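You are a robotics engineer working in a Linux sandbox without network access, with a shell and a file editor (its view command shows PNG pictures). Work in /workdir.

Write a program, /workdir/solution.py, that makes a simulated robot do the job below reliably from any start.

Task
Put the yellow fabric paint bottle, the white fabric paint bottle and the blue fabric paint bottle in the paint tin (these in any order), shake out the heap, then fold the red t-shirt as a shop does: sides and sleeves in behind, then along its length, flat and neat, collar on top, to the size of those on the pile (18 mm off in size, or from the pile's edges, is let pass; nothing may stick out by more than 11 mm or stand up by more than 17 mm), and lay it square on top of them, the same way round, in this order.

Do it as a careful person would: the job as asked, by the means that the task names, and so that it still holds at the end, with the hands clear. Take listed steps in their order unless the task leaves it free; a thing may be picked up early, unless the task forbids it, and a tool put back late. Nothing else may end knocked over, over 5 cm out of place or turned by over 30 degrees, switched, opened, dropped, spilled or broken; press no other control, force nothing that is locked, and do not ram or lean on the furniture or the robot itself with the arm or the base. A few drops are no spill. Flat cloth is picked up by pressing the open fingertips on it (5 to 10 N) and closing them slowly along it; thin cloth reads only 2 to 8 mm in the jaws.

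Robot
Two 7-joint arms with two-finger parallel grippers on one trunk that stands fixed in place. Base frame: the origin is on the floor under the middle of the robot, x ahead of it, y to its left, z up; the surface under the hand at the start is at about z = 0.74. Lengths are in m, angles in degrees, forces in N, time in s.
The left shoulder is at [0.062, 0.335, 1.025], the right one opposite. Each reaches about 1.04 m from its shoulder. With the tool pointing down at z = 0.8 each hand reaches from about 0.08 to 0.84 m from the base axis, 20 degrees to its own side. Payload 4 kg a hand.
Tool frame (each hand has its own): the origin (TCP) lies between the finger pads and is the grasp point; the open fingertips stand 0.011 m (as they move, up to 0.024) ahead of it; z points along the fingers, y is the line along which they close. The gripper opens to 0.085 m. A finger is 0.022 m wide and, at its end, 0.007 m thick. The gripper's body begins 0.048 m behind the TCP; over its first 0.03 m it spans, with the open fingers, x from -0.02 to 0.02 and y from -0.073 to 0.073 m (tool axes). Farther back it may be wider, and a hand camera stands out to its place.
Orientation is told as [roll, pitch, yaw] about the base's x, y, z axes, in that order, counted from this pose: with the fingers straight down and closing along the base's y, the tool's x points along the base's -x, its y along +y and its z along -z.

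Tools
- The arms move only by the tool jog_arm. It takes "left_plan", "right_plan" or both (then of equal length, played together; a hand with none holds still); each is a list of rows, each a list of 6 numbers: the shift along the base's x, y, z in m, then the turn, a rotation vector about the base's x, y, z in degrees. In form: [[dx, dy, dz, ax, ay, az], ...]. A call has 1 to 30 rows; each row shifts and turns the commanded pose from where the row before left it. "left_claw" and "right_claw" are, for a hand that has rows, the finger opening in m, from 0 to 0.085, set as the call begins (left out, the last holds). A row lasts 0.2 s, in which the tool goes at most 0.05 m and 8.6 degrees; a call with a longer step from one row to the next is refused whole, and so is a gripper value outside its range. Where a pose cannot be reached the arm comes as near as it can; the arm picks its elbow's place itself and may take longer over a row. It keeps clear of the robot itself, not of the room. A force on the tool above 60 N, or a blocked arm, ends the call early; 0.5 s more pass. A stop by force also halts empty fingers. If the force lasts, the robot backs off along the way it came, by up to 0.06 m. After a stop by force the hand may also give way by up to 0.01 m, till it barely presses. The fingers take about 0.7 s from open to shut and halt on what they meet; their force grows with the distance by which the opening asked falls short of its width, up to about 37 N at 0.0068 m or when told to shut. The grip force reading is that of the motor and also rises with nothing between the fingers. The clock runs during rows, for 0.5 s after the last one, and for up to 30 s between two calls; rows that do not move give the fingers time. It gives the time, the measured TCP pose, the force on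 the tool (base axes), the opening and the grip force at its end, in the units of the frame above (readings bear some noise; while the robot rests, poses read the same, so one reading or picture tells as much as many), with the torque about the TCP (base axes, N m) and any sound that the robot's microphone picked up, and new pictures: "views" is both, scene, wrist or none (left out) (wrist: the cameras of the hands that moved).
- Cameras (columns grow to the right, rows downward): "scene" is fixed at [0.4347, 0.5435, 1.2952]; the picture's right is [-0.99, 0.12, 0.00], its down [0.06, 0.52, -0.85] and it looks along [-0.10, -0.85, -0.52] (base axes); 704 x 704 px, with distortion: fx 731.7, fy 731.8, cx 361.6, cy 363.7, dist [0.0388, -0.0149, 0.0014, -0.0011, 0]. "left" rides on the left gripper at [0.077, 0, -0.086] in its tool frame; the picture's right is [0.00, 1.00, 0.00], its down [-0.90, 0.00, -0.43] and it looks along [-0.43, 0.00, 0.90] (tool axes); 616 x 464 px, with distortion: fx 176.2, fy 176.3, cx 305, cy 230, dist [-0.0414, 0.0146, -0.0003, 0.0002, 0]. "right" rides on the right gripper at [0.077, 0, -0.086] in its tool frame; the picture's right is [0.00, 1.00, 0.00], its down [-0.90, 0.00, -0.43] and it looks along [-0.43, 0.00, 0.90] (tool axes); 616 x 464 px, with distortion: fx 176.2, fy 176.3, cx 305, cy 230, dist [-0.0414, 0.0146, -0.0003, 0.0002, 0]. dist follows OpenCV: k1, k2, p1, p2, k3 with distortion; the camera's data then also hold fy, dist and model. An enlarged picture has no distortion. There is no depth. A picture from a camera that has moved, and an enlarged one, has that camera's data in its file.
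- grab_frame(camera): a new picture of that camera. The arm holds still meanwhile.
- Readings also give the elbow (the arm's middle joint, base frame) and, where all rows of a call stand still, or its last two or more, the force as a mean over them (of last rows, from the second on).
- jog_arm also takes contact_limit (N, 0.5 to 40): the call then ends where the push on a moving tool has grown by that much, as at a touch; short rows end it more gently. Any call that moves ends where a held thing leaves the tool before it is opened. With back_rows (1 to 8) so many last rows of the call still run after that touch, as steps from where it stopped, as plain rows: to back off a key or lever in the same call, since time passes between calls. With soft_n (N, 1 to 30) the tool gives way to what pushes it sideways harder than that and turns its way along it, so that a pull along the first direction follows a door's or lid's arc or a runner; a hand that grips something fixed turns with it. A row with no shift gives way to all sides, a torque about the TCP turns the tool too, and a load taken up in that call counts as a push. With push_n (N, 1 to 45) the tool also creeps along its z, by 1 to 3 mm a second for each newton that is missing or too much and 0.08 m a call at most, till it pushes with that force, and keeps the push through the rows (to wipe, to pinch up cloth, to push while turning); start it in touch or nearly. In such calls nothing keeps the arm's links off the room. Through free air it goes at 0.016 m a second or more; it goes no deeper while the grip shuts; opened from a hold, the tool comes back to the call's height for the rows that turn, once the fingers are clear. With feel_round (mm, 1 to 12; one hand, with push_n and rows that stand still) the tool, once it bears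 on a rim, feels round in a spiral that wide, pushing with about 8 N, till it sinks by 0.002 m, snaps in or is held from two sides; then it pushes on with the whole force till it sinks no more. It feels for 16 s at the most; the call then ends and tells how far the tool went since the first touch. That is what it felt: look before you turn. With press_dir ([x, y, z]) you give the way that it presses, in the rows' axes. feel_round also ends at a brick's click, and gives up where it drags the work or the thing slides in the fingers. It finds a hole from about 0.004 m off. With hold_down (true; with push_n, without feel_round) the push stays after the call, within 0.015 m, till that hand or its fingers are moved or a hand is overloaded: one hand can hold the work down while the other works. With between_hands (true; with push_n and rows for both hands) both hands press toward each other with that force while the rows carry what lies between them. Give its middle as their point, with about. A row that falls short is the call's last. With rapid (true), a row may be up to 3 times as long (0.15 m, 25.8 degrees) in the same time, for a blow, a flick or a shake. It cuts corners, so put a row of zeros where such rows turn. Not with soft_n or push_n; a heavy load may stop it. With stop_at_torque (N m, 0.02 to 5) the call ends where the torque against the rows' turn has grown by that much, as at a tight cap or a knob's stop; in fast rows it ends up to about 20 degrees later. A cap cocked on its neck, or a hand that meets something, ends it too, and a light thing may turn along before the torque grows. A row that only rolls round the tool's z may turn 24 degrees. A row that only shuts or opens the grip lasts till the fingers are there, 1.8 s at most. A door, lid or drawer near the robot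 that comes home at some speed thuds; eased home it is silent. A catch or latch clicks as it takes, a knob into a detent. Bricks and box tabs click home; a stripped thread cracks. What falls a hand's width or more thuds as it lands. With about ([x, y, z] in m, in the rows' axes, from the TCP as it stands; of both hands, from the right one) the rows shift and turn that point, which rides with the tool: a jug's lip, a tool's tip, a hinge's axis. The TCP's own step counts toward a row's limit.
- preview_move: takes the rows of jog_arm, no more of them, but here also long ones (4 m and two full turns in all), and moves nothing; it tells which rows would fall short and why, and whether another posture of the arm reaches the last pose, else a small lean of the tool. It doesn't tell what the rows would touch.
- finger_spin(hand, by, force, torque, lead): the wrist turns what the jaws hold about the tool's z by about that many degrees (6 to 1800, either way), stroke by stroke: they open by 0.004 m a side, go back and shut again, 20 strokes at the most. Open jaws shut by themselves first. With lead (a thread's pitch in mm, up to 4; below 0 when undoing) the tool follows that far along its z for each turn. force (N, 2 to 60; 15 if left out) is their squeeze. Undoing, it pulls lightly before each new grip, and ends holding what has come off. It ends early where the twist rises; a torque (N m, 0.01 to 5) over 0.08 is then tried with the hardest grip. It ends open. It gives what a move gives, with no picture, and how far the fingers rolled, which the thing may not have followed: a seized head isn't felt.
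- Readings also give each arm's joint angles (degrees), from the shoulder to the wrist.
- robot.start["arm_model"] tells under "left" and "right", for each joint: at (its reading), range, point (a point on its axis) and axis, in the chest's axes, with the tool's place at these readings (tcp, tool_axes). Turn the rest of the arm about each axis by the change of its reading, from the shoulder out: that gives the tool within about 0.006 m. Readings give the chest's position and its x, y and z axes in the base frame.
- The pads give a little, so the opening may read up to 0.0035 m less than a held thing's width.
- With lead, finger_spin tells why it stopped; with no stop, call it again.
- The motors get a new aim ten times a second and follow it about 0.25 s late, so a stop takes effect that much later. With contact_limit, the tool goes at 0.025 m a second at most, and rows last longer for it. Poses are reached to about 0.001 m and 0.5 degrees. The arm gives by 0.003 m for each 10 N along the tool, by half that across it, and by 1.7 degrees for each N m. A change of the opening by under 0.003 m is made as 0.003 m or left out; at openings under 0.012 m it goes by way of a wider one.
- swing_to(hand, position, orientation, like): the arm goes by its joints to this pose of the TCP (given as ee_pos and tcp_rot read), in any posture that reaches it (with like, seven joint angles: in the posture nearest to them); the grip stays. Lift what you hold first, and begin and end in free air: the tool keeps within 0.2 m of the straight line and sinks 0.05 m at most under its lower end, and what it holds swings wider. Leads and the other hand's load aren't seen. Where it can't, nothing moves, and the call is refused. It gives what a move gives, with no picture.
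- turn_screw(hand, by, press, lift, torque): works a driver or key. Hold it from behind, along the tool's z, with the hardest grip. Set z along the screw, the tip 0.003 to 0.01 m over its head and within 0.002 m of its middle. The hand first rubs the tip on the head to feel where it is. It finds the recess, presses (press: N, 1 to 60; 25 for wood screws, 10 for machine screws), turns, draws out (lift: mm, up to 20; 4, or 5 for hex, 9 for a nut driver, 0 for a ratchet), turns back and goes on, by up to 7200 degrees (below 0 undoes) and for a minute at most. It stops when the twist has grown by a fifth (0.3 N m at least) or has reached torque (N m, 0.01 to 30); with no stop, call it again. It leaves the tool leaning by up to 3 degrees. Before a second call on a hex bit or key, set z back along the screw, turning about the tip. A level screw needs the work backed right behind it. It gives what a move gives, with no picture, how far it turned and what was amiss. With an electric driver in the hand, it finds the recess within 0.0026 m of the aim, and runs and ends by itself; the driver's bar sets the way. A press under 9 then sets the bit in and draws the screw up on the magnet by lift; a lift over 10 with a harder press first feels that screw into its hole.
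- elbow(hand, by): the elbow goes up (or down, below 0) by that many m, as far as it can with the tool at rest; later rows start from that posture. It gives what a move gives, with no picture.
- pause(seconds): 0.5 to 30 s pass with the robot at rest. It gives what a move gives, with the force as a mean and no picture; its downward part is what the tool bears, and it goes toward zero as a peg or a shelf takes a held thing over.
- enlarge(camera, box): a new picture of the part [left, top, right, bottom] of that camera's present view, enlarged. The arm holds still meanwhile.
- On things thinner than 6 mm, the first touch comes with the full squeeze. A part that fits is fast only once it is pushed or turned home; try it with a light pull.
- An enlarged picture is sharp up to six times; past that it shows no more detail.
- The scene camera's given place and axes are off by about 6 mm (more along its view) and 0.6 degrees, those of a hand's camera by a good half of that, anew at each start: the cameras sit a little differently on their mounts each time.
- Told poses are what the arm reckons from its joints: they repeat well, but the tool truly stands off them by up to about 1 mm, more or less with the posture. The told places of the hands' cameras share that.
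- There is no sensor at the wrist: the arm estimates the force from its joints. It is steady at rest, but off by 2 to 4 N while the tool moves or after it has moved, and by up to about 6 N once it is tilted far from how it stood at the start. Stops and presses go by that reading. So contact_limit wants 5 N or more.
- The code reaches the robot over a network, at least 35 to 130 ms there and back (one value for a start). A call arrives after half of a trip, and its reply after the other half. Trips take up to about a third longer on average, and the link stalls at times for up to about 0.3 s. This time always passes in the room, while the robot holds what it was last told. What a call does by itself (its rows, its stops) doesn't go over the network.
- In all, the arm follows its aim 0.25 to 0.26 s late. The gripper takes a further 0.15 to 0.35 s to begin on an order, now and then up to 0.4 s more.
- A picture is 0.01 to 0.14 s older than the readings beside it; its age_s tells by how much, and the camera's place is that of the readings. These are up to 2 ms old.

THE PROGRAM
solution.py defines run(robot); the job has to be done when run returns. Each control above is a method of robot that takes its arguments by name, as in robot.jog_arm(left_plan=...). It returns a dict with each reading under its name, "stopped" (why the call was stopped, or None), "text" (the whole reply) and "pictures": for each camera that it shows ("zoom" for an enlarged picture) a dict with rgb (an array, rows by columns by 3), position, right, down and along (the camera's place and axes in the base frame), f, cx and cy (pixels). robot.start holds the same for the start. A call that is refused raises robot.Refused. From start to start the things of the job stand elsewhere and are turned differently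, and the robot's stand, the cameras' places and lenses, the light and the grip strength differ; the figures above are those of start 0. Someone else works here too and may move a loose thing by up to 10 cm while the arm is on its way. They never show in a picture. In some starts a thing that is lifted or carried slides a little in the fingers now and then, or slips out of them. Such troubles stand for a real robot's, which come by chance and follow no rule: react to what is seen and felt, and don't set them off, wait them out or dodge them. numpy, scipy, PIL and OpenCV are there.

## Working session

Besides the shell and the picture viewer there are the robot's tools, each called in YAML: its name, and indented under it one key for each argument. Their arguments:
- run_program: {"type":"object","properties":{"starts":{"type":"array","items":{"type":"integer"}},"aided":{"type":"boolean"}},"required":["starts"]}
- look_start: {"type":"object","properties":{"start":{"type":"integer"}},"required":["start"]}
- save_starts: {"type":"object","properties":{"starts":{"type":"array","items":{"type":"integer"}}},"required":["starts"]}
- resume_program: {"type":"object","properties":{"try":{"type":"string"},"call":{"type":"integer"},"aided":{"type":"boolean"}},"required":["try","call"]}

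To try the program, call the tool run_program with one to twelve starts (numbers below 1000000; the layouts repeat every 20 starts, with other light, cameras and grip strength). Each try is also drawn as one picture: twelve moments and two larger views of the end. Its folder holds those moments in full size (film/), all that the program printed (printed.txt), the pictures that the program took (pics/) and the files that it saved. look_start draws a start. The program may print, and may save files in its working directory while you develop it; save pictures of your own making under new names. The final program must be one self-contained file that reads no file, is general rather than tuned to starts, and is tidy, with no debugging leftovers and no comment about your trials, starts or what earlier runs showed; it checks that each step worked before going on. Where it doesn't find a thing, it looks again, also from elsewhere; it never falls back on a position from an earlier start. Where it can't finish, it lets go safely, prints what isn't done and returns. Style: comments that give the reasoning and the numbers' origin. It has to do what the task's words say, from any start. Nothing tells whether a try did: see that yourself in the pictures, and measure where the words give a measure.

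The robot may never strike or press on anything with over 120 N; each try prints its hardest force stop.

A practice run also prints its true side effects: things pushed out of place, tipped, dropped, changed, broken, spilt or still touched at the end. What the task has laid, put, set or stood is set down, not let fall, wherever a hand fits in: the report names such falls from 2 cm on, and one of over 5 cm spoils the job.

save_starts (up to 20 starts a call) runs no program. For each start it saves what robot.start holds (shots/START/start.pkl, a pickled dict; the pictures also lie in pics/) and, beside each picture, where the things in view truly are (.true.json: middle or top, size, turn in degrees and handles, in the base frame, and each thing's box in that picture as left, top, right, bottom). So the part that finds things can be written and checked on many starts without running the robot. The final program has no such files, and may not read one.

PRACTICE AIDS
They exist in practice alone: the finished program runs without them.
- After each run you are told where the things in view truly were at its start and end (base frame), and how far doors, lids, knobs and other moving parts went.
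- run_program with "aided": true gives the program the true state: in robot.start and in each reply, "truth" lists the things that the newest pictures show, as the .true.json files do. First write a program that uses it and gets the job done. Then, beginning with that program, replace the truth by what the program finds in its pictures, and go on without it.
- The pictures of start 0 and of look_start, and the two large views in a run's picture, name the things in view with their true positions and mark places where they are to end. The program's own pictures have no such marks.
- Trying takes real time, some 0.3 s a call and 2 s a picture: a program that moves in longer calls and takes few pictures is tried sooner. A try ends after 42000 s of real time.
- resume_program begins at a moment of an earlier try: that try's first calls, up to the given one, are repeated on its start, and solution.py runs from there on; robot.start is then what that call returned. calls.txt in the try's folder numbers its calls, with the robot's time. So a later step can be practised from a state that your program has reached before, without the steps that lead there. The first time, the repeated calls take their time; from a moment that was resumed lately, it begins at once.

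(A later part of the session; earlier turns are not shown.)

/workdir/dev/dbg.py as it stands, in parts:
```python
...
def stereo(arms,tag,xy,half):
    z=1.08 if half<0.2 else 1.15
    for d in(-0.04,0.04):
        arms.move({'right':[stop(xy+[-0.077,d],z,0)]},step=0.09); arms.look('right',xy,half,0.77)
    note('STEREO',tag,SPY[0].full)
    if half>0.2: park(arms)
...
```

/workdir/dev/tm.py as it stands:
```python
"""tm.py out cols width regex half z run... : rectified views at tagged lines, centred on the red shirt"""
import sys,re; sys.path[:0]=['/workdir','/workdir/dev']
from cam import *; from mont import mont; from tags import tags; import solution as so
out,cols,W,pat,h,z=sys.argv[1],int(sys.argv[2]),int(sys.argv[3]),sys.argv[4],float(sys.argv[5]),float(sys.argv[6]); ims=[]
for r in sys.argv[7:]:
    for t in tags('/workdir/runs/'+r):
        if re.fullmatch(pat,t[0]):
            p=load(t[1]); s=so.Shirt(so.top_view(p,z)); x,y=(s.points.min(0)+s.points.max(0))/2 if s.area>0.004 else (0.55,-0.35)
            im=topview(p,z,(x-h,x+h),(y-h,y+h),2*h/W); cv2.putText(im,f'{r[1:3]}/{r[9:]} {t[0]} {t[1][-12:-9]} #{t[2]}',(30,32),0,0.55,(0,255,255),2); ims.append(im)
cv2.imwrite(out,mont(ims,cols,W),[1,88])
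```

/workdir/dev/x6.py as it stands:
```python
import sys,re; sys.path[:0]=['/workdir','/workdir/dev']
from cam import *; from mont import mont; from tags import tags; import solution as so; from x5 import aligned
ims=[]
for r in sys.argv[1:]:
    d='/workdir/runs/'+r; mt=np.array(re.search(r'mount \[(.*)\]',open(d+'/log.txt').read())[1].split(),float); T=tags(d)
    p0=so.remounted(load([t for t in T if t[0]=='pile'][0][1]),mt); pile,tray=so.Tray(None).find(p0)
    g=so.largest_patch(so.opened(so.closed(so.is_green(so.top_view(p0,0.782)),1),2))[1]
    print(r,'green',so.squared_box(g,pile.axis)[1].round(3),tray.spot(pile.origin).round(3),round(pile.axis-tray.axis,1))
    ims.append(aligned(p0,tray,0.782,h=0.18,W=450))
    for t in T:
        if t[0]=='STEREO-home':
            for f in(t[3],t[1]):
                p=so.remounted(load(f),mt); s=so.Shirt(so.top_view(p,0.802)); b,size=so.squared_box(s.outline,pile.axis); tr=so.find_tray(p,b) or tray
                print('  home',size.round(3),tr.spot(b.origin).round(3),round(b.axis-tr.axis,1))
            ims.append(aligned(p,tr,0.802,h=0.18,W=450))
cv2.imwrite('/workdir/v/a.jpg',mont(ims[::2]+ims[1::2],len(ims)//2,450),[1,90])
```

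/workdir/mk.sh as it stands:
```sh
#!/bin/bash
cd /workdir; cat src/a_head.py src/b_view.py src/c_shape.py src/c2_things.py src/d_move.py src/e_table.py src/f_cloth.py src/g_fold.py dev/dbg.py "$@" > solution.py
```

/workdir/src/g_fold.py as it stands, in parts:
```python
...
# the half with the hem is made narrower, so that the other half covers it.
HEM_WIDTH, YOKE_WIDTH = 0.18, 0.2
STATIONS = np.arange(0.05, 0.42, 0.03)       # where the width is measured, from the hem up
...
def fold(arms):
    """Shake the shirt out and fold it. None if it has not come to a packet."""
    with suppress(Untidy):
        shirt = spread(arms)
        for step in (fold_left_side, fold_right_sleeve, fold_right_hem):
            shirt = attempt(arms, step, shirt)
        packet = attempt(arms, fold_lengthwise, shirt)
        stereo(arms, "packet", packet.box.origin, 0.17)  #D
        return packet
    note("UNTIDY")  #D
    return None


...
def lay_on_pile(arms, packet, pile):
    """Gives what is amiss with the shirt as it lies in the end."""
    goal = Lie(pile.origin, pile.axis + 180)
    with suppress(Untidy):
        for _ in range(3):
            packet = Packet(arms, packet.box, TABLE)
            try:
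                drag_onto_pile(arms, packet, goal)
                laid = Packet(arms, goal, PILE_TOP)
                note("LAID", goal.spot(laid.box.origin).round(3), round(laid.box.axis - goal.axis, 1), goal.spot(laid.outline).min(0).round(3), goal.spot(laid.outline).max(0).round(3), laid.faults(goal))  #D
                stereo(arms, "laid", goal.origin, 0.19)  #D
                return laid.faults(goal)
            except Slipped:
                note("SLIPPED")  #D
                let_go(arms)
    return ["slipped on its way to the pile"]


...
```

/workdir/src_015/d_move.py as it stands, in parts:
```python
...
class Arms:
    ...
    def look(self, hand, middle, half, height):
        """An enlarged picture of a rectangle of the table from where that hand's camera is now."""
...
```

```bash
cd /workdir; sed -i 's/^HEM_WIDTH, YOKE_WIDTH = 0.18, 0.2$/HEM_WIDTH, YOKE_WIDTH = 0.178, 0.196/' src/g_fold.py; python3 - <<'E'
g='src/g_fold.py'; s=open(g).read()
s=s.replace('        stereo(arms, "packet", packet.box.origin, 0.17)  #D\n','').replace('                stereo(arms, "laid", goal.origin, 0.19)  #D\n','')
open(g,'w').write(s)
d='dev/dbg.py'; s=open(d).read(); s=s.replace("},step=0.09); arms.look('right',xy,half,0.77)","},rest=2); arms.look('right',xy,half,0.77)"); open(d,'w').write(s)
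E
echo 'VARIANTS={}' > dev/w10.py; ./mk.sh dev/w10.py; python3 dev/t7.py 83 2>&1 | tail -45 | cut -c1-200
```

```text
STRIP [ 0.285 -0.39 ] 15.1 [[0.109, 0.109, 0.109, 0.109, 0.109, 0.109, 0.109, 0.108, 0.108, 0.108, 0.108, 0.108, 0.109], [-0.109, -0.109, -0.109, -0.109, -0.109, -0.109, -0.109, -0.109, -0.108, -0.108
HEM [0.012 0.012 0.013 0.013 0.013 0.013 0.012 0.012] 0.0005 [[0.109, 0.109, 0.109], [-0.108, -0.108, -0.108]]
PACKET [ 0.413 -0.356] 14.9 [0.245 0.22 ] [0.    0.    0.001 0.   ] []
pile (([ 0.39 , -0.865]), 0.0) (([ 0.39 , -0.865]), 0.0)
pile (([ 0.7148, -0.275 ]), (-165.1)) (([ 0.7148, -0.275 ]), (-165.1))
PACKET [ 0.413 -0.356] 14.9 [0.245 0.22 ] [0.    0.    0.001 0.   ] []
drag spots {'left': ([0.11418231, 0.08311775]), 'right': ([ 0.11440737, -0.08280401])}
PACKET [ 0.713 -0.276] 15.0 [0.246 0.22 ] [0.    0.    0.    0.001] []
LAID [-0.002  0.   ] 0.1 [-0.124 -0.109] [0.12  0.109] []
pile (([ 0.7148, -0.275 ]), (-165.1)) (([ 0.7148, -0.275 ]), (-165.1))
pile (([ 0.42, -0.7 ]), 21.0) (([ 0.42, -0.7 ]), 21.0)
STEREO home None
 r[-48, 70, 2, 34, -2, 73, 139]
  #81 t=167.0 rows=1 err=0.000 v=8 clr=0.084 rightgrip-table r[-48, 71, 2, 35, -2, 71, 139]
  #82 t=168.8 rows=1 err=0.000 v=0 clr=0.084 rightgrip-table r[-48, 71, 2, 35, -2, 71, 139]
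  #83 t=175.4 rows=30 err=0.000 v=37 clr=0.080 rightgrip-table r[-8, 66, 22, 47, -22, 70, -6]
  #84 t=177.4 rows=7 err=0.000 v=54 clr=0.086 rightgrip-table r[21, 49, 31, 94, -33, 46, -50]
  #85 t=179.2 rows=1 err=0.000 v=0 clr=0.086 rightgrip-table r[21, 49, 31, 94, -33, 46, -50]
  #86 t=180.4 rows=3 err=0.000 v=29 clr=0.129 rightgrip-table r[24, 38, 38, 88, -25, 63, -56]
  #87 t=183.0 rows=10 err=0.000 v=44 clr=0.203 rightwrist-upper r[12, 41, 21, 37, -14, 104, 1]
  #88 t=185.3 rows=8 err=0.000 v=76 clr=0.189 rightwrist-upper r[20, -6, 23, 101, 2, 84, 2]
  #89 t=188.4 rows=12 err=0.000 v=30 clr=0.063 Lcam-Rbox l[44, 60, -10, 65, -1, 38, 28] r[2, 50, 29, 92, -38, 55, -31]
  #90 t=189.6 rows=3 err=0.000 v=0 clr=0.063 Lcam-Rbox l[44, 60, -10, 65, -1, 38, 28] r[2, 50, 29, 92, -38, 55, -31]
  #91 t=191.4 rows=1 err=0.000 v=0 clr=0.063 Lcam-Rbox l[44, 60, -10, 65, -1, 38, 28] r[2, 50, 29, 92, -38, 55, -31]
  #92 t=195.2 rows=16 err=0.000 v=50 clr=0.063 Lcam-Rbox l[23, 72, -17, 37, -5, 36, 55] r[3, 68, 29, 36, -42, 66, -57]
  #93 t=197.0 rows=1 err=0.000 v=0 clr=0.093 Lcam-Rbox l[23, 72, -17, 37, -5, 36, 55] r[3, 68, 29, 36, -42, 66, -57]
  #94 t=197.8 rows=1 err=0.000 v=33 clr=0.113 Lcam-Rbox l[22, 67, -17, 44, -5, 35, 55] r[3, 65, 30, 37, -42, 70, -57]
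  #95 t=199.8 rows=7 err=0.000 v=74 clr=0.122 Lcam-Rbox l[20, 22, 6, 84, -2, 75, 1] r[20, 11, 26, 72, -5, 93, 5]
  #96 t=201.4 rows=5 err=0.000 v=62 clr=0.203 rightwrist-upper r[13, 41, 24, 38, -16, 104, 2]
  #97 t=202.9 rows=4 err=0.000 v=79 clr=0.209 rightwrist-upper l[20, 22, 6, 84, -2, 75, 1] r[20, 11, 26, 72, -5, 93, 5]
  #98 t=204.5 rows=5 err=0.000 v=62 clr=0.203 rightwrist-upper r[13, 41, 25, 38, -16, 104, 2]
  #99 t=207.6 rows=12 err=0.000 v=41 clr=0.101 rightgrip-table r[22, 48, 35, 94, -34, 49, -49]
  #100 t=208.4 rows=1 err=0.000 v=9 clr=0.086 rightgrip-table r[22, 49, 34, 94, -35, 47, -48]
  #101 t=210.2 rows=1 err=0.000 v=0 clr=0.086 rightgrip-table r[22, 49, 34, 94, -35, 47, -48]
  #102 t=216.8 rows=30 err=0.000 v=39 clr=0.086 rightgrip-table r[-34, 57, -11, 68, 11, 56, 132]
  #103 t=217.6 rows=1 err=0.000 v=19 clr=0.086 rightgrip-table r[-38, 55, -12, 72, 12, 54, 135]
  #104 t=219.4 rows=1 err=0.000 v=0 clr=0.086 rightgrip-table r[-38, 55, -12, 72, 12, 54, 135]
  #105 t=220.6 rows=3 err=0.000 v=29 clr=0.129 rightgrip-table r[-38, 46, -13, 65, 10, 70, 137]
  #106 t=224.2 rows=15 err=0.000 v=30 clr=0.211 rightwrist-upper r[-44, 21, 13, 70, -5, 89, 57]
  #107 t=225.5 rows=3 err=0.000 v=37 clr=0.211 rightwrist-upper r[-48, 26, 14, 63, -6, 92, 60]
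  #108 t=227.0 rows=4 err=0.000 v=37 clr=0.211 rightwrist-upper r[-41, 17, 12, 76, -3, 87, 53]
  #109 t=228.9 rows=6 err=0.000 v=57 clr=0.211 rightwrist-upper l[20, 22, 6, 84, -2, 75, 1] r[-4, 11, -5, 71, 1, 93, -1]
start 83 {} t=229 calls 109 issues []
packet 0.036 gingham 0.053 board 0.056 [ 0.233 -1.   ] [ 0.987 -0.092]
packet 0.0 gingham 0.12 board 0.056 [ 0.227 -0.882] [ 0.899 -0.105]
```

run_program:
  starts: [83,92,94,97,98,89]
  aided: false

```text
start 83: the program ran to its end; ended at 504 s after 251 calls; force stops 0; side effects: none; picture: runs/017_start83/film.png
truly, at the start (base frame, m): fabric paint bottle middle [0.499, 0.069, 0.784], turned -85.0 degrees; paint tin top [0.366, 0.06, 0.744], turned -114.0 degrees; fabric paint bottle middle [0.511, -0.02, 0.784], turned -85.0 degrees; fabric paint bottle middle [0.587, 0.031, 0.784], turned -85.0 degrees; red t-shirt middle [0.465, -0.338, 0.777], its own corners (two of the hem, then the upper outer ends) [[0.453, -0.27, 0.742], [0.483, -0.314, 0.742], [0.475, -0.447, 0.741], [0.402, -0.324, 0.745]], the middle of its top edge [0.458, -0.372, 0.798], 16% lying open; mixing board middle [0.542, 0.028, 0.742], turned -85.0 degrees; paint tin middle [0.366, 0.06, 0.757], turned -114.0 degrees
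truly, at the end (base frame, m): fabric paint bottle middle [0.386, 0.096, 0.783], turned -87.0 degrees; paint tin top [0.366, 0.06, 0.744], turned -114.0 degrees; fabric paint bottle middle [0.37, 0.061, 0.783], turned -86.0 degrees; fabric paint bottle middle [0.354, 0.025, 0.783], turned -86.0 degrees; red t-shirt middle [0.399, -0.754, 0.8], its own corners (two of the hem, then the upper outer ends) [[0.525, -0.721, 0.806], [0.503, -0.809, 0.801], [0.395, -0.816, 0.796], [0.381, -0.667, 0.799]], the middle of its top edge [0.509, -0.764, 0.794], 28% lying open; mixing board middle [0.542, 0.028, 0.742], turned -85.0 degrees; paint tin middle [0.366, 0.06, 0.757], turned -114.0 degrees

start 92: the program ran to its end; ended at 431 s after 214 calls; force stops 0; side effects: none; picture: runs/017_start92/film.png
truly, at the start (base frame, m): fabric paint bottle middle [0.496, 0.047, 0.784], turned -90.0 degrees; paint tin top [0.351, 0.07, 0.744], turned -107.0 degrees; fabric paint bottle middle [0.5, -0.043, 0.784], turned -90.0 degrees; fabric paint bottle middle [0.58, 0.002, 0.784], turned -90.0 degrees; red t-shirt middle [0.465, -0.338, 0.777], its own corners (two of the hem, then the upper outer ends) [[0.453, -0.27, 0.742], [0.483, -0.314, 0.742], [0.475, -0.447, 0.741], [0.402, -0.324, 0.745]], the middle of its top edge [0.458, -0.372, 0.798], 16% lying open; paint tin middle [0.351, 0.07, 0.757], turned -107.0 degrees; mixing board middle [0.535, 0.002, 0.742], turned -90.0 degrees
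truly, at the end (base frame, m): fabric paint bottle middle [0.372, 0.111, 0.783], turned -90.0 degrees; paint tin top [0.352, 0.069, 0.744], turned -106.0 degrees; fabric paint bottle middle [0.361, 0.073, 0.783], turned -90.0 degrees; fabric paint bottle middle [0.35, 0.034, 0.783], turned -94.0 degrees; red t-shirt middle [0.414, -0.694, 0.8], its own corners (two of the hem, then the upper outer ends) [[0.538, -0.658, 0.804], [0.52, -0.741, 0.801], [0.461, -0.723, 0.793], [0.365, -0.627, 0.802]], the middle of its top edge [0.526, -0.687, 0.795], 28% lying open; paint tin middle [0.352, 0.069, 0.757], turned -106.0 degrees; mixing board middle [0.535, 0.002, 0.742], turned -90.0 degrees

start 94: the program ran to its end; ended at 422 s after 214 calls; force stops 0; side effects: none; picture: runs/017_start94/film.png
truly, at the start (base frame, m): fabric paint bottle middle [0.499, 0.023, 0.784], turned -91.0 degrees; paint tin top [0.345, -0.047, 0.744], turned -104.0 degrees; fabric paint bottle middle [0.502, -0.067, 0.784], turned -91.0 degrees; fabric paint bottle middle [0.583, -0.023, 0.784], turned -91.0 degrees; red t-shirt middle [0.485, -0.362, 0.777], its own corners (two of the hem, then the upper outer ends) [[0.497, -0.43, 0.742], [0.467, -0.385, 0.742], [0.475, -0.252, 0.741], [0.548, -0.376, 0.745]], the middle of its top edge [0.492, -0.328, 0.798], 16% lying open; mixing board middle [0.538, -0.022, 0.742], turned -91.0 degrees; paint tin middle [0.345, -0.047, 0.757], turned -104.0 degrees; folded green t-shirt middle [0.397, -0.74, 0.777], turned -89.0 degrees; folded blue t-shirt middle [0.404, -0.738, 0.756], turned -90.0 degrees
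truly, at the end (base frame, m): fabric paint bottle middle [0.356, -0.005, 0.783], turned -92.0 degrees; paint tin top [0.345, -0.047, 0.744], turned -104.0 degrees; fabric paint bottle middle [0.346, -0.042, 0.783], turned -93.0 degrees; fabric paint bottle middle [0.336, -0.08, 0.783], turned -92.0 degrees; red t-shirt middle [0.385, -0.736, 0.799], its own corners (two of the hem, then the upper outer ends) [[0.501, -0.692, 0.795], [0.504, -0.785, 0.795], [0.417, -0.774, 0.793], [0.348, -0.677, 0.797]], the middle of its top edge [0.494, -0.729, 0.794], 29% lying open; mixing board middle [0.533, -0.016, 0.742], turned -87.0 degrees; paint tin middle [0.345, -0.047, 0.757], turned -104.0 degrees

start 97: the program ran to its end; ended at 413 s after 214 calls; force stops 0; side effects: none; picture: runs/017_start97/film.png
truly, at the start (base frame, m): fabric paint bottle middle [0.49, 0.058, 0.784], turned -81.0 degrees; paint tin top [0.338, -0.05, 0.744], turned -94.0 degrees; fabric paint bottle middle [0.509, -0.03, 0.784], turned -81.0 degrees; fabric paint bottle middle [0.581, 0.026, 0.784], turned -81.0 degrees; red t-shirt middle [0.465, -0.338, 0.777], its own corners (two of the hem, then the upper outer ends) [[0.453, -0.27, 0.742], [0.483, -0.314, 0.742], [0.475, -0.447, 0.741], [0.402, -0.324, 0.745]], the middle of its top edge [0.458, -0.372, 0.798], 16% lying open; mixing board middle [0.537, 0.019, 0.742], turned -81.0 degrees; paint tin middle [0.338, -0.05, 0.757], turned -94.0 degrees
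truly, at the end (base frame, m): fabric paint bottle middle [0.345, -0.002, 0.783], turned -82.0 degrees; paint tin top [0.338, -0.05, 0.744], turned -94.0 degrees; fabric paint bottle middle [0.342, -0.043, 0.783], turned -84.0 degrees; fabric paint bottle middle [0.338, -0.082, 0.783], turned -83.0 degrees; red t-shirt middle [0.411, -0.711, 0.8], its own corners (two of the hem, then the upper outer ends) [[0.538, -0.697, 0.804], [0.533, -0.782, 0.806], [0.39, -0.788, 0.797], [0.402, -0.669, 0.792]], the middle of its top edge [0.508, -0.736, 0.795], 29% lying open; mixing board middle [0.537, 0.019, 0.742], turned -81.0 degrees; paint tin middle [0.338, -0.05, 0.757], turned -94.0 degrees

start 98: the program ran to its end; ended at 455 s after 225 calls; force stops 0; side effects: none; picture: runs/017_start98/film.png
truly, at the start (base frame, m): fabric paint bottle middle [0.5, 0.06, 0.784], turned -90.0 degrees; paint tin top [0.346, -0.026, 0.744], turned -87.0 degrees; fabric paint bottle middle [0.505, -0.03, 0.784], turned -90.0 degrees; fabric paint bottle middle [0.585, 0.015, 0.784], turned -90.0 degrees; red t-shirt middle [0.466, -0.36, 0.775], its own corners (two of the hem, then the upper outer ends) [[0.547, -0.364, 0.742], [0.471, -0.383, 0.741], [0.45, -0.262, 0.741], [0.527, -0.433, 0.743]], the middle of its top edge [0.375, -0.307, 0.741], 17% lying open; paint tin middle [0.346, -0.026, 0.757], turned -87.0 degrees; mixing board middle [0.54, 0.015, 0.742], turned -90.0 degrees
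truly, at the end (base frame, m): fabric paint bottle middle [0.348, 0.019, 0.783], turned -90.0 degrees; paint tin top [0.346, -0.026, 0.744], turned -87.0 degrees; fabric paint bottle middle [0.35, -0.022, 0.783], turned -90.0 degrees; fabric paint bottle middle [0.351, -0.062, 0.783], turned -90.0 degrees; red t-shirt middle [0.623, -0.448, 0.761], its own corners (two of the hem, then the upper outer ends) [[0.483, -0.491, 0.751], [0.684, -0.611, 0.76], [0.651, -0.605, 0.753], [0.683, -0.18, 0.754]], the middle of its top edge [0.683, -0.413, 0.742], 29% lying open; mixing board middle [0.54, 0.015, 0.742], turned -90.0 degrees; paint tin middle [0.346, -0.026, 0.757], turned -87.0 degrees
truly, parts that move: blue gift mailer left front ear turns from 90 (shut) to 0 (open) degrees: -0 at the start, -0 to -0 on the way, -0 at the end; blue gift mailer left outer wall turns from 90 (shut) to 0 (open) degrees: -0 at the start, -0 to -0 on the way, -0 at the end; blue gift mailer left wall top turns from 90 (shut) to 0 (open) degrees: 0 at the start, 0 to 0 on the way, 0 at the end; blue gift mailer left inner wall turns from 90 (shut) to 0 (open) degrees: 0 at the start, 0 to 0 on the way, 0 at the end; blue gift mailer left back ear turns from 90 (shut) to 0 (open) degrees: 0 at the start, 0 to 0 on the way, 0 at the end; blue gift mailer left lid wing turns from 90 (shut) to 0 (open) degrees: 0 at the start, 0 to 0 on the way, 0 at the end
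The red shirt is not folded and laid on the pile as asked: overtime.

start 89: the program ran to its end; ended at 501 s after 251 calls; force stops 0; side effects: none; picture: runs/017_start89/film.png
truly, at the start (base frame, m): fabric paint bottle middle [0.5, 0.06, 0.784], turned -90.0 degrees; paint tin top [0.373, 0.039, 0.744], turned -110.0 degrees; fabric paint bottle middle [0.505, -0.03, 0.784], turned -90.0 degrees; fabric paint bottle middle [0.585, 0.015, 0.784], turned -90.0 degrees; red t-shirt middle [0.484, -0.34, 0.775], its own corners (two of the hem, then the upper outer ends) [[0.404, -0.335, 0.742], [0.479, -0.317, 0.741], [0.501, -0.438, 0.741], [0.423, -0.267, 0.743]], the middle of its top edge [0.575, -0.393, 0.741], 17% lying open; paint tin middle [0.373, 0.039, 0.757], turned -110.0 degrees; mixing board middle [0.54, 0.015, 0.742], turned -90.0 degrees; folded green t-shirt middle [0.423, -0.644, 0.777], turned -100.0 degrees; folded blue t-shirt middle [0.43, -0.651, 0.756], turned -102.0 degrees
truly, at the end (base frame, m): fabric paint bottle middle [0.391, 0.08, 0.783], turned -89.0 degrees; paint tin top [0.373, 0.039, 0.744], turned -110.0 degrees; fabric paint bottle middle [0.378, 0.043, 0.783], turned -90.0 degrees; fabric paint bottle middle [0.364, 0.005, 0.783], turned -90.0 degrees; red t-shirt middle [0.412, -0.645, 0.8], its own corners (two of the hem, then the upper outer ends) [[0.533, -0.62, 0.806], [0.525, -0.695, 0.797], [0.417, -0.712, 0.796], [0.385, -0.574, 0.796]], the middle of its top edge [0.519, -0.655, 0.795], 28% lying open; mixing board middle [0.54, 0.015, 0.742], turned -90.0 degrees; paint tin middle [0.373, 0.039, 0.757], turned -110.0 degrees
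```

```bash
cd /workdir; for r in runs/017_*; do echo "== $r"; grep -E '^(STATE|OP|tail|SLIPPED|UNTIDY|EMPTY|PACKET|LAID|The|Trace)' $r/log.txt | cut -c1-110 | sed 's/{.*//;s/ \[\[.*//' | tr '\n' '|' | sed 's/|STATE/\n STATE/g;s/|PACKET/\n  PACKET/g;s/|LAID/\n  LAID/g'; echo; grep real= $r/log.txt | tail -1 | cut -c1-40; done; python3 dev/x6.py 017_start83 017_start92 017_start94 017_start97 017_start89
```

```text
== runs/017_start83
STATE 0.030 [ 0.66  -0.638] 98.9     0.00 0.00 0.05|OP heap|tail [ 0.684 -0.313] 0.348|tail [ 0.668 -0.211] 0.436|tail [ 0.688 -0.203] 0.451
 STATE 0.131 [ 0.334 -0.407] 1.5 HEM    0.97 1.00 0.00|OP right cuff|tail [ 0.582 -0.182] 0.45
 STATE 0.122 [ 0.789 -0.249] -135.1  YOKE   0.19 0.50 1.00|OP right cuff|tail [ 0.765 -0.206] 0.477
 STATE 0.112 [ 0.808 -0.229] -134.8  YOKE UP  0.03 0.43 1.00|OP cuffs 
 STATE 0.135 [ 0.346 -0.419] 1.1 HEM    1.00 1.00 0.00|OP hem 
 STATE 0.169 [ 0.286 -0.386] 15.3 HEM YOKE  FLAT 1.00 1.00 1.00
  PACKET [ 0.4   -0.343] 14.9 [0.237 0.209] [0.    0.    0.004 0.001] []
  PACKET [ 0.4   -0.343] 14.9 [0.237 0.209] [0.001 0.001 0.004 0.001] []
  PACKET [ 0.708 -0.258] 16.2 [0.239 0.213] [0.004 0.002 0.001 0.001] []
  LAID [0.006 0.001] 0.0 [-0.113 -0.105] [0.124 0.107] []|
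251 jog_a t=504.0 real=10097 {'left_claw
== runs/017_start89
STATE 0.028 [ 0.7   -0.036] -104.4     0.00 0.00 0.20|OP heap|tail [ 0.632 -0.285] 0.358|tail [ 0.641 -0.187] 0.453|tail [ 0.595 -0.198] 0.435
 STATE 0.051 [ 1.026 -0.397] -177.4     0.00 0.00 0.43|OP heap|tail [ 0.588 -0.138] 0.494
 STATE 0.053 [ 0.814 -0.632] 100.0     0.05 0.50 0.23|OP heap|tail [ 0.672 -0.126] 0.519
 STATE 0.124 [ 0.789 -0.523] 140.2  YOKE UP  0.09 0.50 1.00|OP cuffs 
 STATE 0.132 [ 0.353 -0.4  ] 1.3 HEM    0.98 1.00 0.00|OP hem 
 STATE 0.172 [ 0.295 -0.384] 16.0 HEM YOKE  FLAT 0.31 1.00 1.00
  PACKET [ 0.402 -0.342] 16.6 [0.239 0.212] [0.004 0.001 0.004 0.002] []
  PACKET [ 0.403 -0.341] 16.6 [0.238 0.212] [0.003 0.    0.002 0.001] []
  PACKET [ 0.704 -0.247] 16.3 [0.244 0.228] [0.006 0.005 0.003 0.002] []
  LAID [0.002 0.001] -1.3 [-0.118 -0.109] [0.121 0.116] []|
251 jog_a t=501.2 real=9284 {'left_claw'
== runs/017_start92
STATE 0.031 [ 0.657 -0.637] 99.0     0.00 0.00 0.05|OP heap|tail [ 0.628 -0.188] 0.451
 STATE 0.126 [ 0.359 -0.392] 1.4 HEM    0.97 1.00 0.00|OP right cuff|tail [ 0.643 -0.228] 0.414
 STATE 0.121 [ 0.792 -0.247] -136.5  YOKE UP  0.00 0.11 0.79|OP cuffs 
 STATE 0.134 [ 0.328 -0.384] 0.0 HEM    0.97 1.00 0.00|OP hem 
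 STATE 0.170 [ 0.289 -0.39 ] 16.0 HEM YOKE  FLAT 0.93 1.00 1.00
  PACKET [ 0.4  -0.35] 14.5 [0.243 0.215] [0.002 0.001 0.01  0.001] []
  PACKET [ 0.4  -0.35] 14.5 [0.243 0.215] [0.002 0.001 0.01  0.001] []
  PACKET [ 0.714 -0.264] 13.6 [0.245 0.216] [0.005 0.002 0.003 0.003] []
  LAID [0.008 0.003] -1.5 [-0.112 -0.102] [0.128 0.112] []|
214 jog_a t=430.6 real=7773 {'left_claw'
== runs/017_start94
STATE 0.027 [ 0.311 -0.049] -86.2     0.00 0.00 0.02|OP heap|tail [ 0.665 -0.239] 0.41
 STATE 0.110 [ 0.771 -0.23 ] -132.0  YOKE   0.10 0.06 0.82|OP right cuff|tail [ 0.598 -0.172] 0.462
 STATE 0.108 [ 0.828 -0.242] -138.9  YOKE UP  0.00 0.42 1.00|OP cuffs 
 STATE 0.130 [ 0.334 -0.42 ] 0.0 HEM    0.98 1.00 0.00|OP hem 
 STATE 0.166 [ 0.284 -0.383] 16.7 HEM YOKE  FLAT 1.00 1.00 1.00
  PACKET [ 0.398 -0.336] 15.4 [0.235 0.217] [0.001 0.001 0.004 0.002] []
  PACKET [ 0.398 -0.336] 15.4 [0.235 0.217] [0.001 0.001 0.004 0.002] []
  PACKET [ 0.701 -0.25 ] 13.5 [0.234 0.218] [0.002 0.001 0.002 0.001] []
  LAID [0.003 0.   ] -2.5 [-0.117 -0.108] [0.117 0.111] []|
214 jog_a t=422.4 real=7791 {'left_claw'
== runs/017_start97
STATE 0.030 [ 0.658 -0.639] 98.7     0.00 0.00 0.05|OP heap|tail [ 0.616 -0.184] 0.452
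 STATE 0.125 [ 0.357 -0.399] 1.5 HEM    0.97 0.97 0.00|OP right cuff|tail [ 0.783 -0.28 ] 0.424
 STATE 0.107 [ 0.826 -0.243] -140.3  YOKE UP  0.00 0.36 1.00|OP cuffs 
 STATE 0.134 [ 0.331 -0.379] -1.4 HEM    1.00 1.00 0.00|OP hem 
 STATE 0.167 [ 0.285 -0.39 ] 14.8 HEM YOKE  FLAT 1.00 1.00 1.00
  PACKET [ 0.396 -0.356] 12.4 [0.238 0.218] [0.005 0.006 0.005 0.002] []
  PACKET [ 0.396 -0.356] 12.4 [0.238 0.218] [0.005 0.006 0.004 0.002] []
  PACKET [ 0.697 -0.287] 12.1 [0.251 0.229] [0.005 0.006 0.006 0.001] []
  LAID [-0.005  0.003] -0.9 [-0.128 -0.11 ] [0.119 0.117] []|
214 jog_a t=413.0 real=7837 {'left_claw'
== runs/017_start98
STATE 0.025 [ 0.159 -0.578] 12.0     0.00 0.00 0.20|OP heap|tail [ 0.632 -0.285] 0.359|tail [ 0.598 -0.194] 0.44|tail [ 0.54  -0.225] 0.407
 STATE 0.047 [ 0.834 -0.208] -106.8     0.09 0.29 0.41|OP heap|tail [ 0.533 -0.217] 0.415
 STATE 0.078 [ 0.929 -0.5  ] 168.0  YOKE   0.00 0.01 0.62|OP cuffs 
 STATE 0.087 [ 0.885 -0.547] 151.3  YOKE   0.00 0.24 0.79|OP cuffs 
 STATE 0.135 [ 0.586 -0.605] 86.9  YOKE   0.79 0.50 0.82|OP ends 
 STATE 0.156 [ 0.694 -0.3  ] -180.0 HEM YOKE  FLAT 0.98 0.97 0.91|OP right cuff|tail [ 0.625 -0.337] 0.309
 STATE 0.050 [ 1.01  -0.475] 159.6     0.00 0.00 0.77|OP heap|tail [ 0.589 -0.255] 0.381
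 STATE 0.050 [ 0.824 -0.199] -104.0     0.03 0.28 0.45|The red shirt is not folded and laid on the pile as asked: overtime.|
225 jog_a t=454.8 real=9504 {'left_claw'
017_start83 green [0.23  0.207] [-0.003 -0.002] 1.3
  home [0.241 0.213] [-0.011 -0.002] 1.3
  home [0.239 0.213] [-0.01  -0.004] 1.1
017_start92 green [0.229 0.205] [-0.003 -0.002] 1.1
  home [0.243 0.215] [-0.012 -0.004] 0.2
  home [0.244 0.214] [-0.012 -0.004] -0.6
017_start94 green [0.229 0.205] [-0.002 -0.002] 1.1
  home [0.234 0.217] [-0.007 -0.002] -1.1
  home [0.235 0.218] [-0.007 -0.002] -1.3
017_start97 green [0.23  0.206] [-0.003 -0.002] 1.1
  home [0.253 0.23 ] [ 0.001 -0.004] -0.5
  home [0.253 0.227] [ 0.    -0.006] -0.6
017_start89 green [0.232 0.207] [-0.001 -0.004] 0.8
  home [0.245 0.226] [-0.004 -0.005] 0.2
  home [0.244 0.225] [-0.005 -0.003] -0.2
```

View /workdir/v/a.jpg

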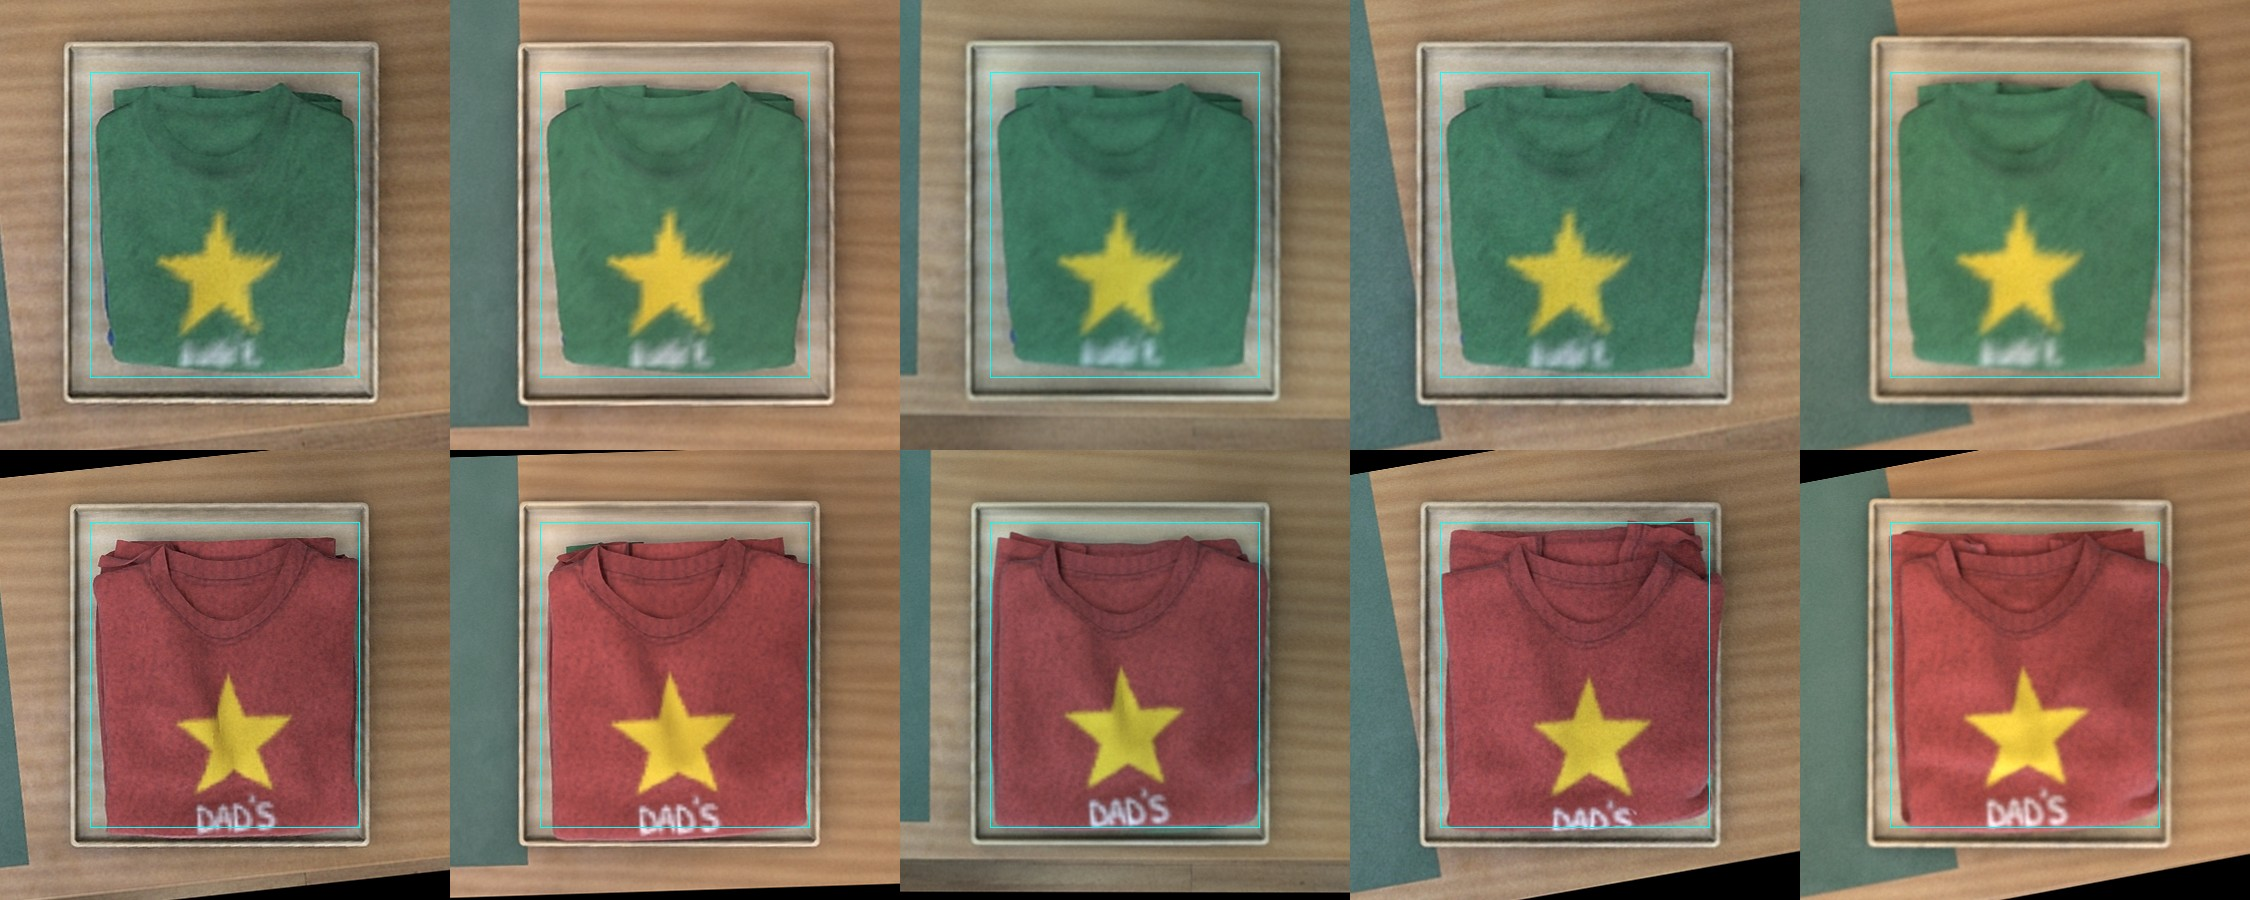

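```bash
cd /workdir; python3 dev/tm.py v/a.jpg 5 380 'STATE|tail' 0.38 0.745 017_start98; python3 dev/tm.py v/b.jpg 6 320 'STATE|tail' 0.38 0.745 017_start89; grep -E '^(OP|STATE)' runs/017_start98/log.txt | cut -c1-200; python3 dev/hm.py v/c.jpg 'STEREO-home' 017_start83 017_start92 017_start94 017_start97 017_start89
```

```text
STATE 0.025 [ 0.159 -0.578] 12.0     0.00 0.00 0.20 [[0.0, 0.0, 0.0, 0.245, 0.235], [0.0, 0.0, 0.0, 0.062, 0.052]]
OP heap
STATE 0.047 [ 0.834 -0.208] -106.8     0.09 0.29 0.41 [[-0.129, -0.113, -0.113, -0.132, -0.017], [-0.169, -0.186, -0.242, -0.259, -0.2]]
OP heap
STATE 0.078 [ 0.929 -0.5  ] 168.0  YOKE   0.00 0.01 0.62 [[0.0, 0.0, 0.199, 0.146, 0.125], [0.0, 0.0, 0.019, -0.285, -0.208]]
OP cuffs {'left': ([ 0.67653287, -0.17589619]), 'right': ([ 0.67557576, -0.62674459])}
STATE 0.087 [ 0.885 -0.547] 151.3  YOKE   0.00 0.24 0.79 [[0.0, 0.181, 0.172, 0.163, 0.159], [0.0, 0.146, -0.026, -0.256, -0.253]]
OP cuffs {'left': ([ 0.70509465, -0.16153086]), 'right': ([ 0.47692361, -0.48615972])}
STATE 0.135 [ 0.586 -0.605] 86.9  YOKE   0.79 0.50 0.82 [[0.164, 0.173, 0.176, 0.253, 0.203], [-0.117, -0.11, -0.113, -0.108, -0.105]]
OP ends {'left': ([ 0.69934211, -0.18059211]), 'right': ([ 0.3586645 , -0.24543974])}
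STATE 0.156 [ 0.694 -0.3  ] -180.0 HEM YOKE  FLAT 0.98 0.97 0.91 [[0.168, 0.174, 0.178, 0.248, 0.186], [-0.172, -0.172, -0.164, -0.14, -0.122]]
OP right cuff
STATE 0.050 [ 1.01  -0.475] 159.6     0.00 0.00 0.77 [[0.0, 0.0, 0.0, 0.257, 0.203], [0.0, 0.0, 0.0, -0.072, -0.135]]
OP heap
STATE 0.050 [ 0.824 -0.199] -104.0     0.03 0.28 0.45 [[-0.113, -0.104, -0.087, -0.063, -0.05], [-0.153, -0.167, -0.212, -0.245, -0.159]]
017_start83 STEREO-home [12. 23. 27. 30. 33. 36.] None
017_start92 STEREO-home [14. 23. 26. 29. 31. 36.] None
017_start94 STEREO-home [ 6. 17. 20. 22. 26. 40.] None
017_start97 STEREO-home [ 5. 15. 20. 23. 25. 31.] None
017_start89 STEREO-home [ 9. 18. 22. 25. 29. 34.] None
```

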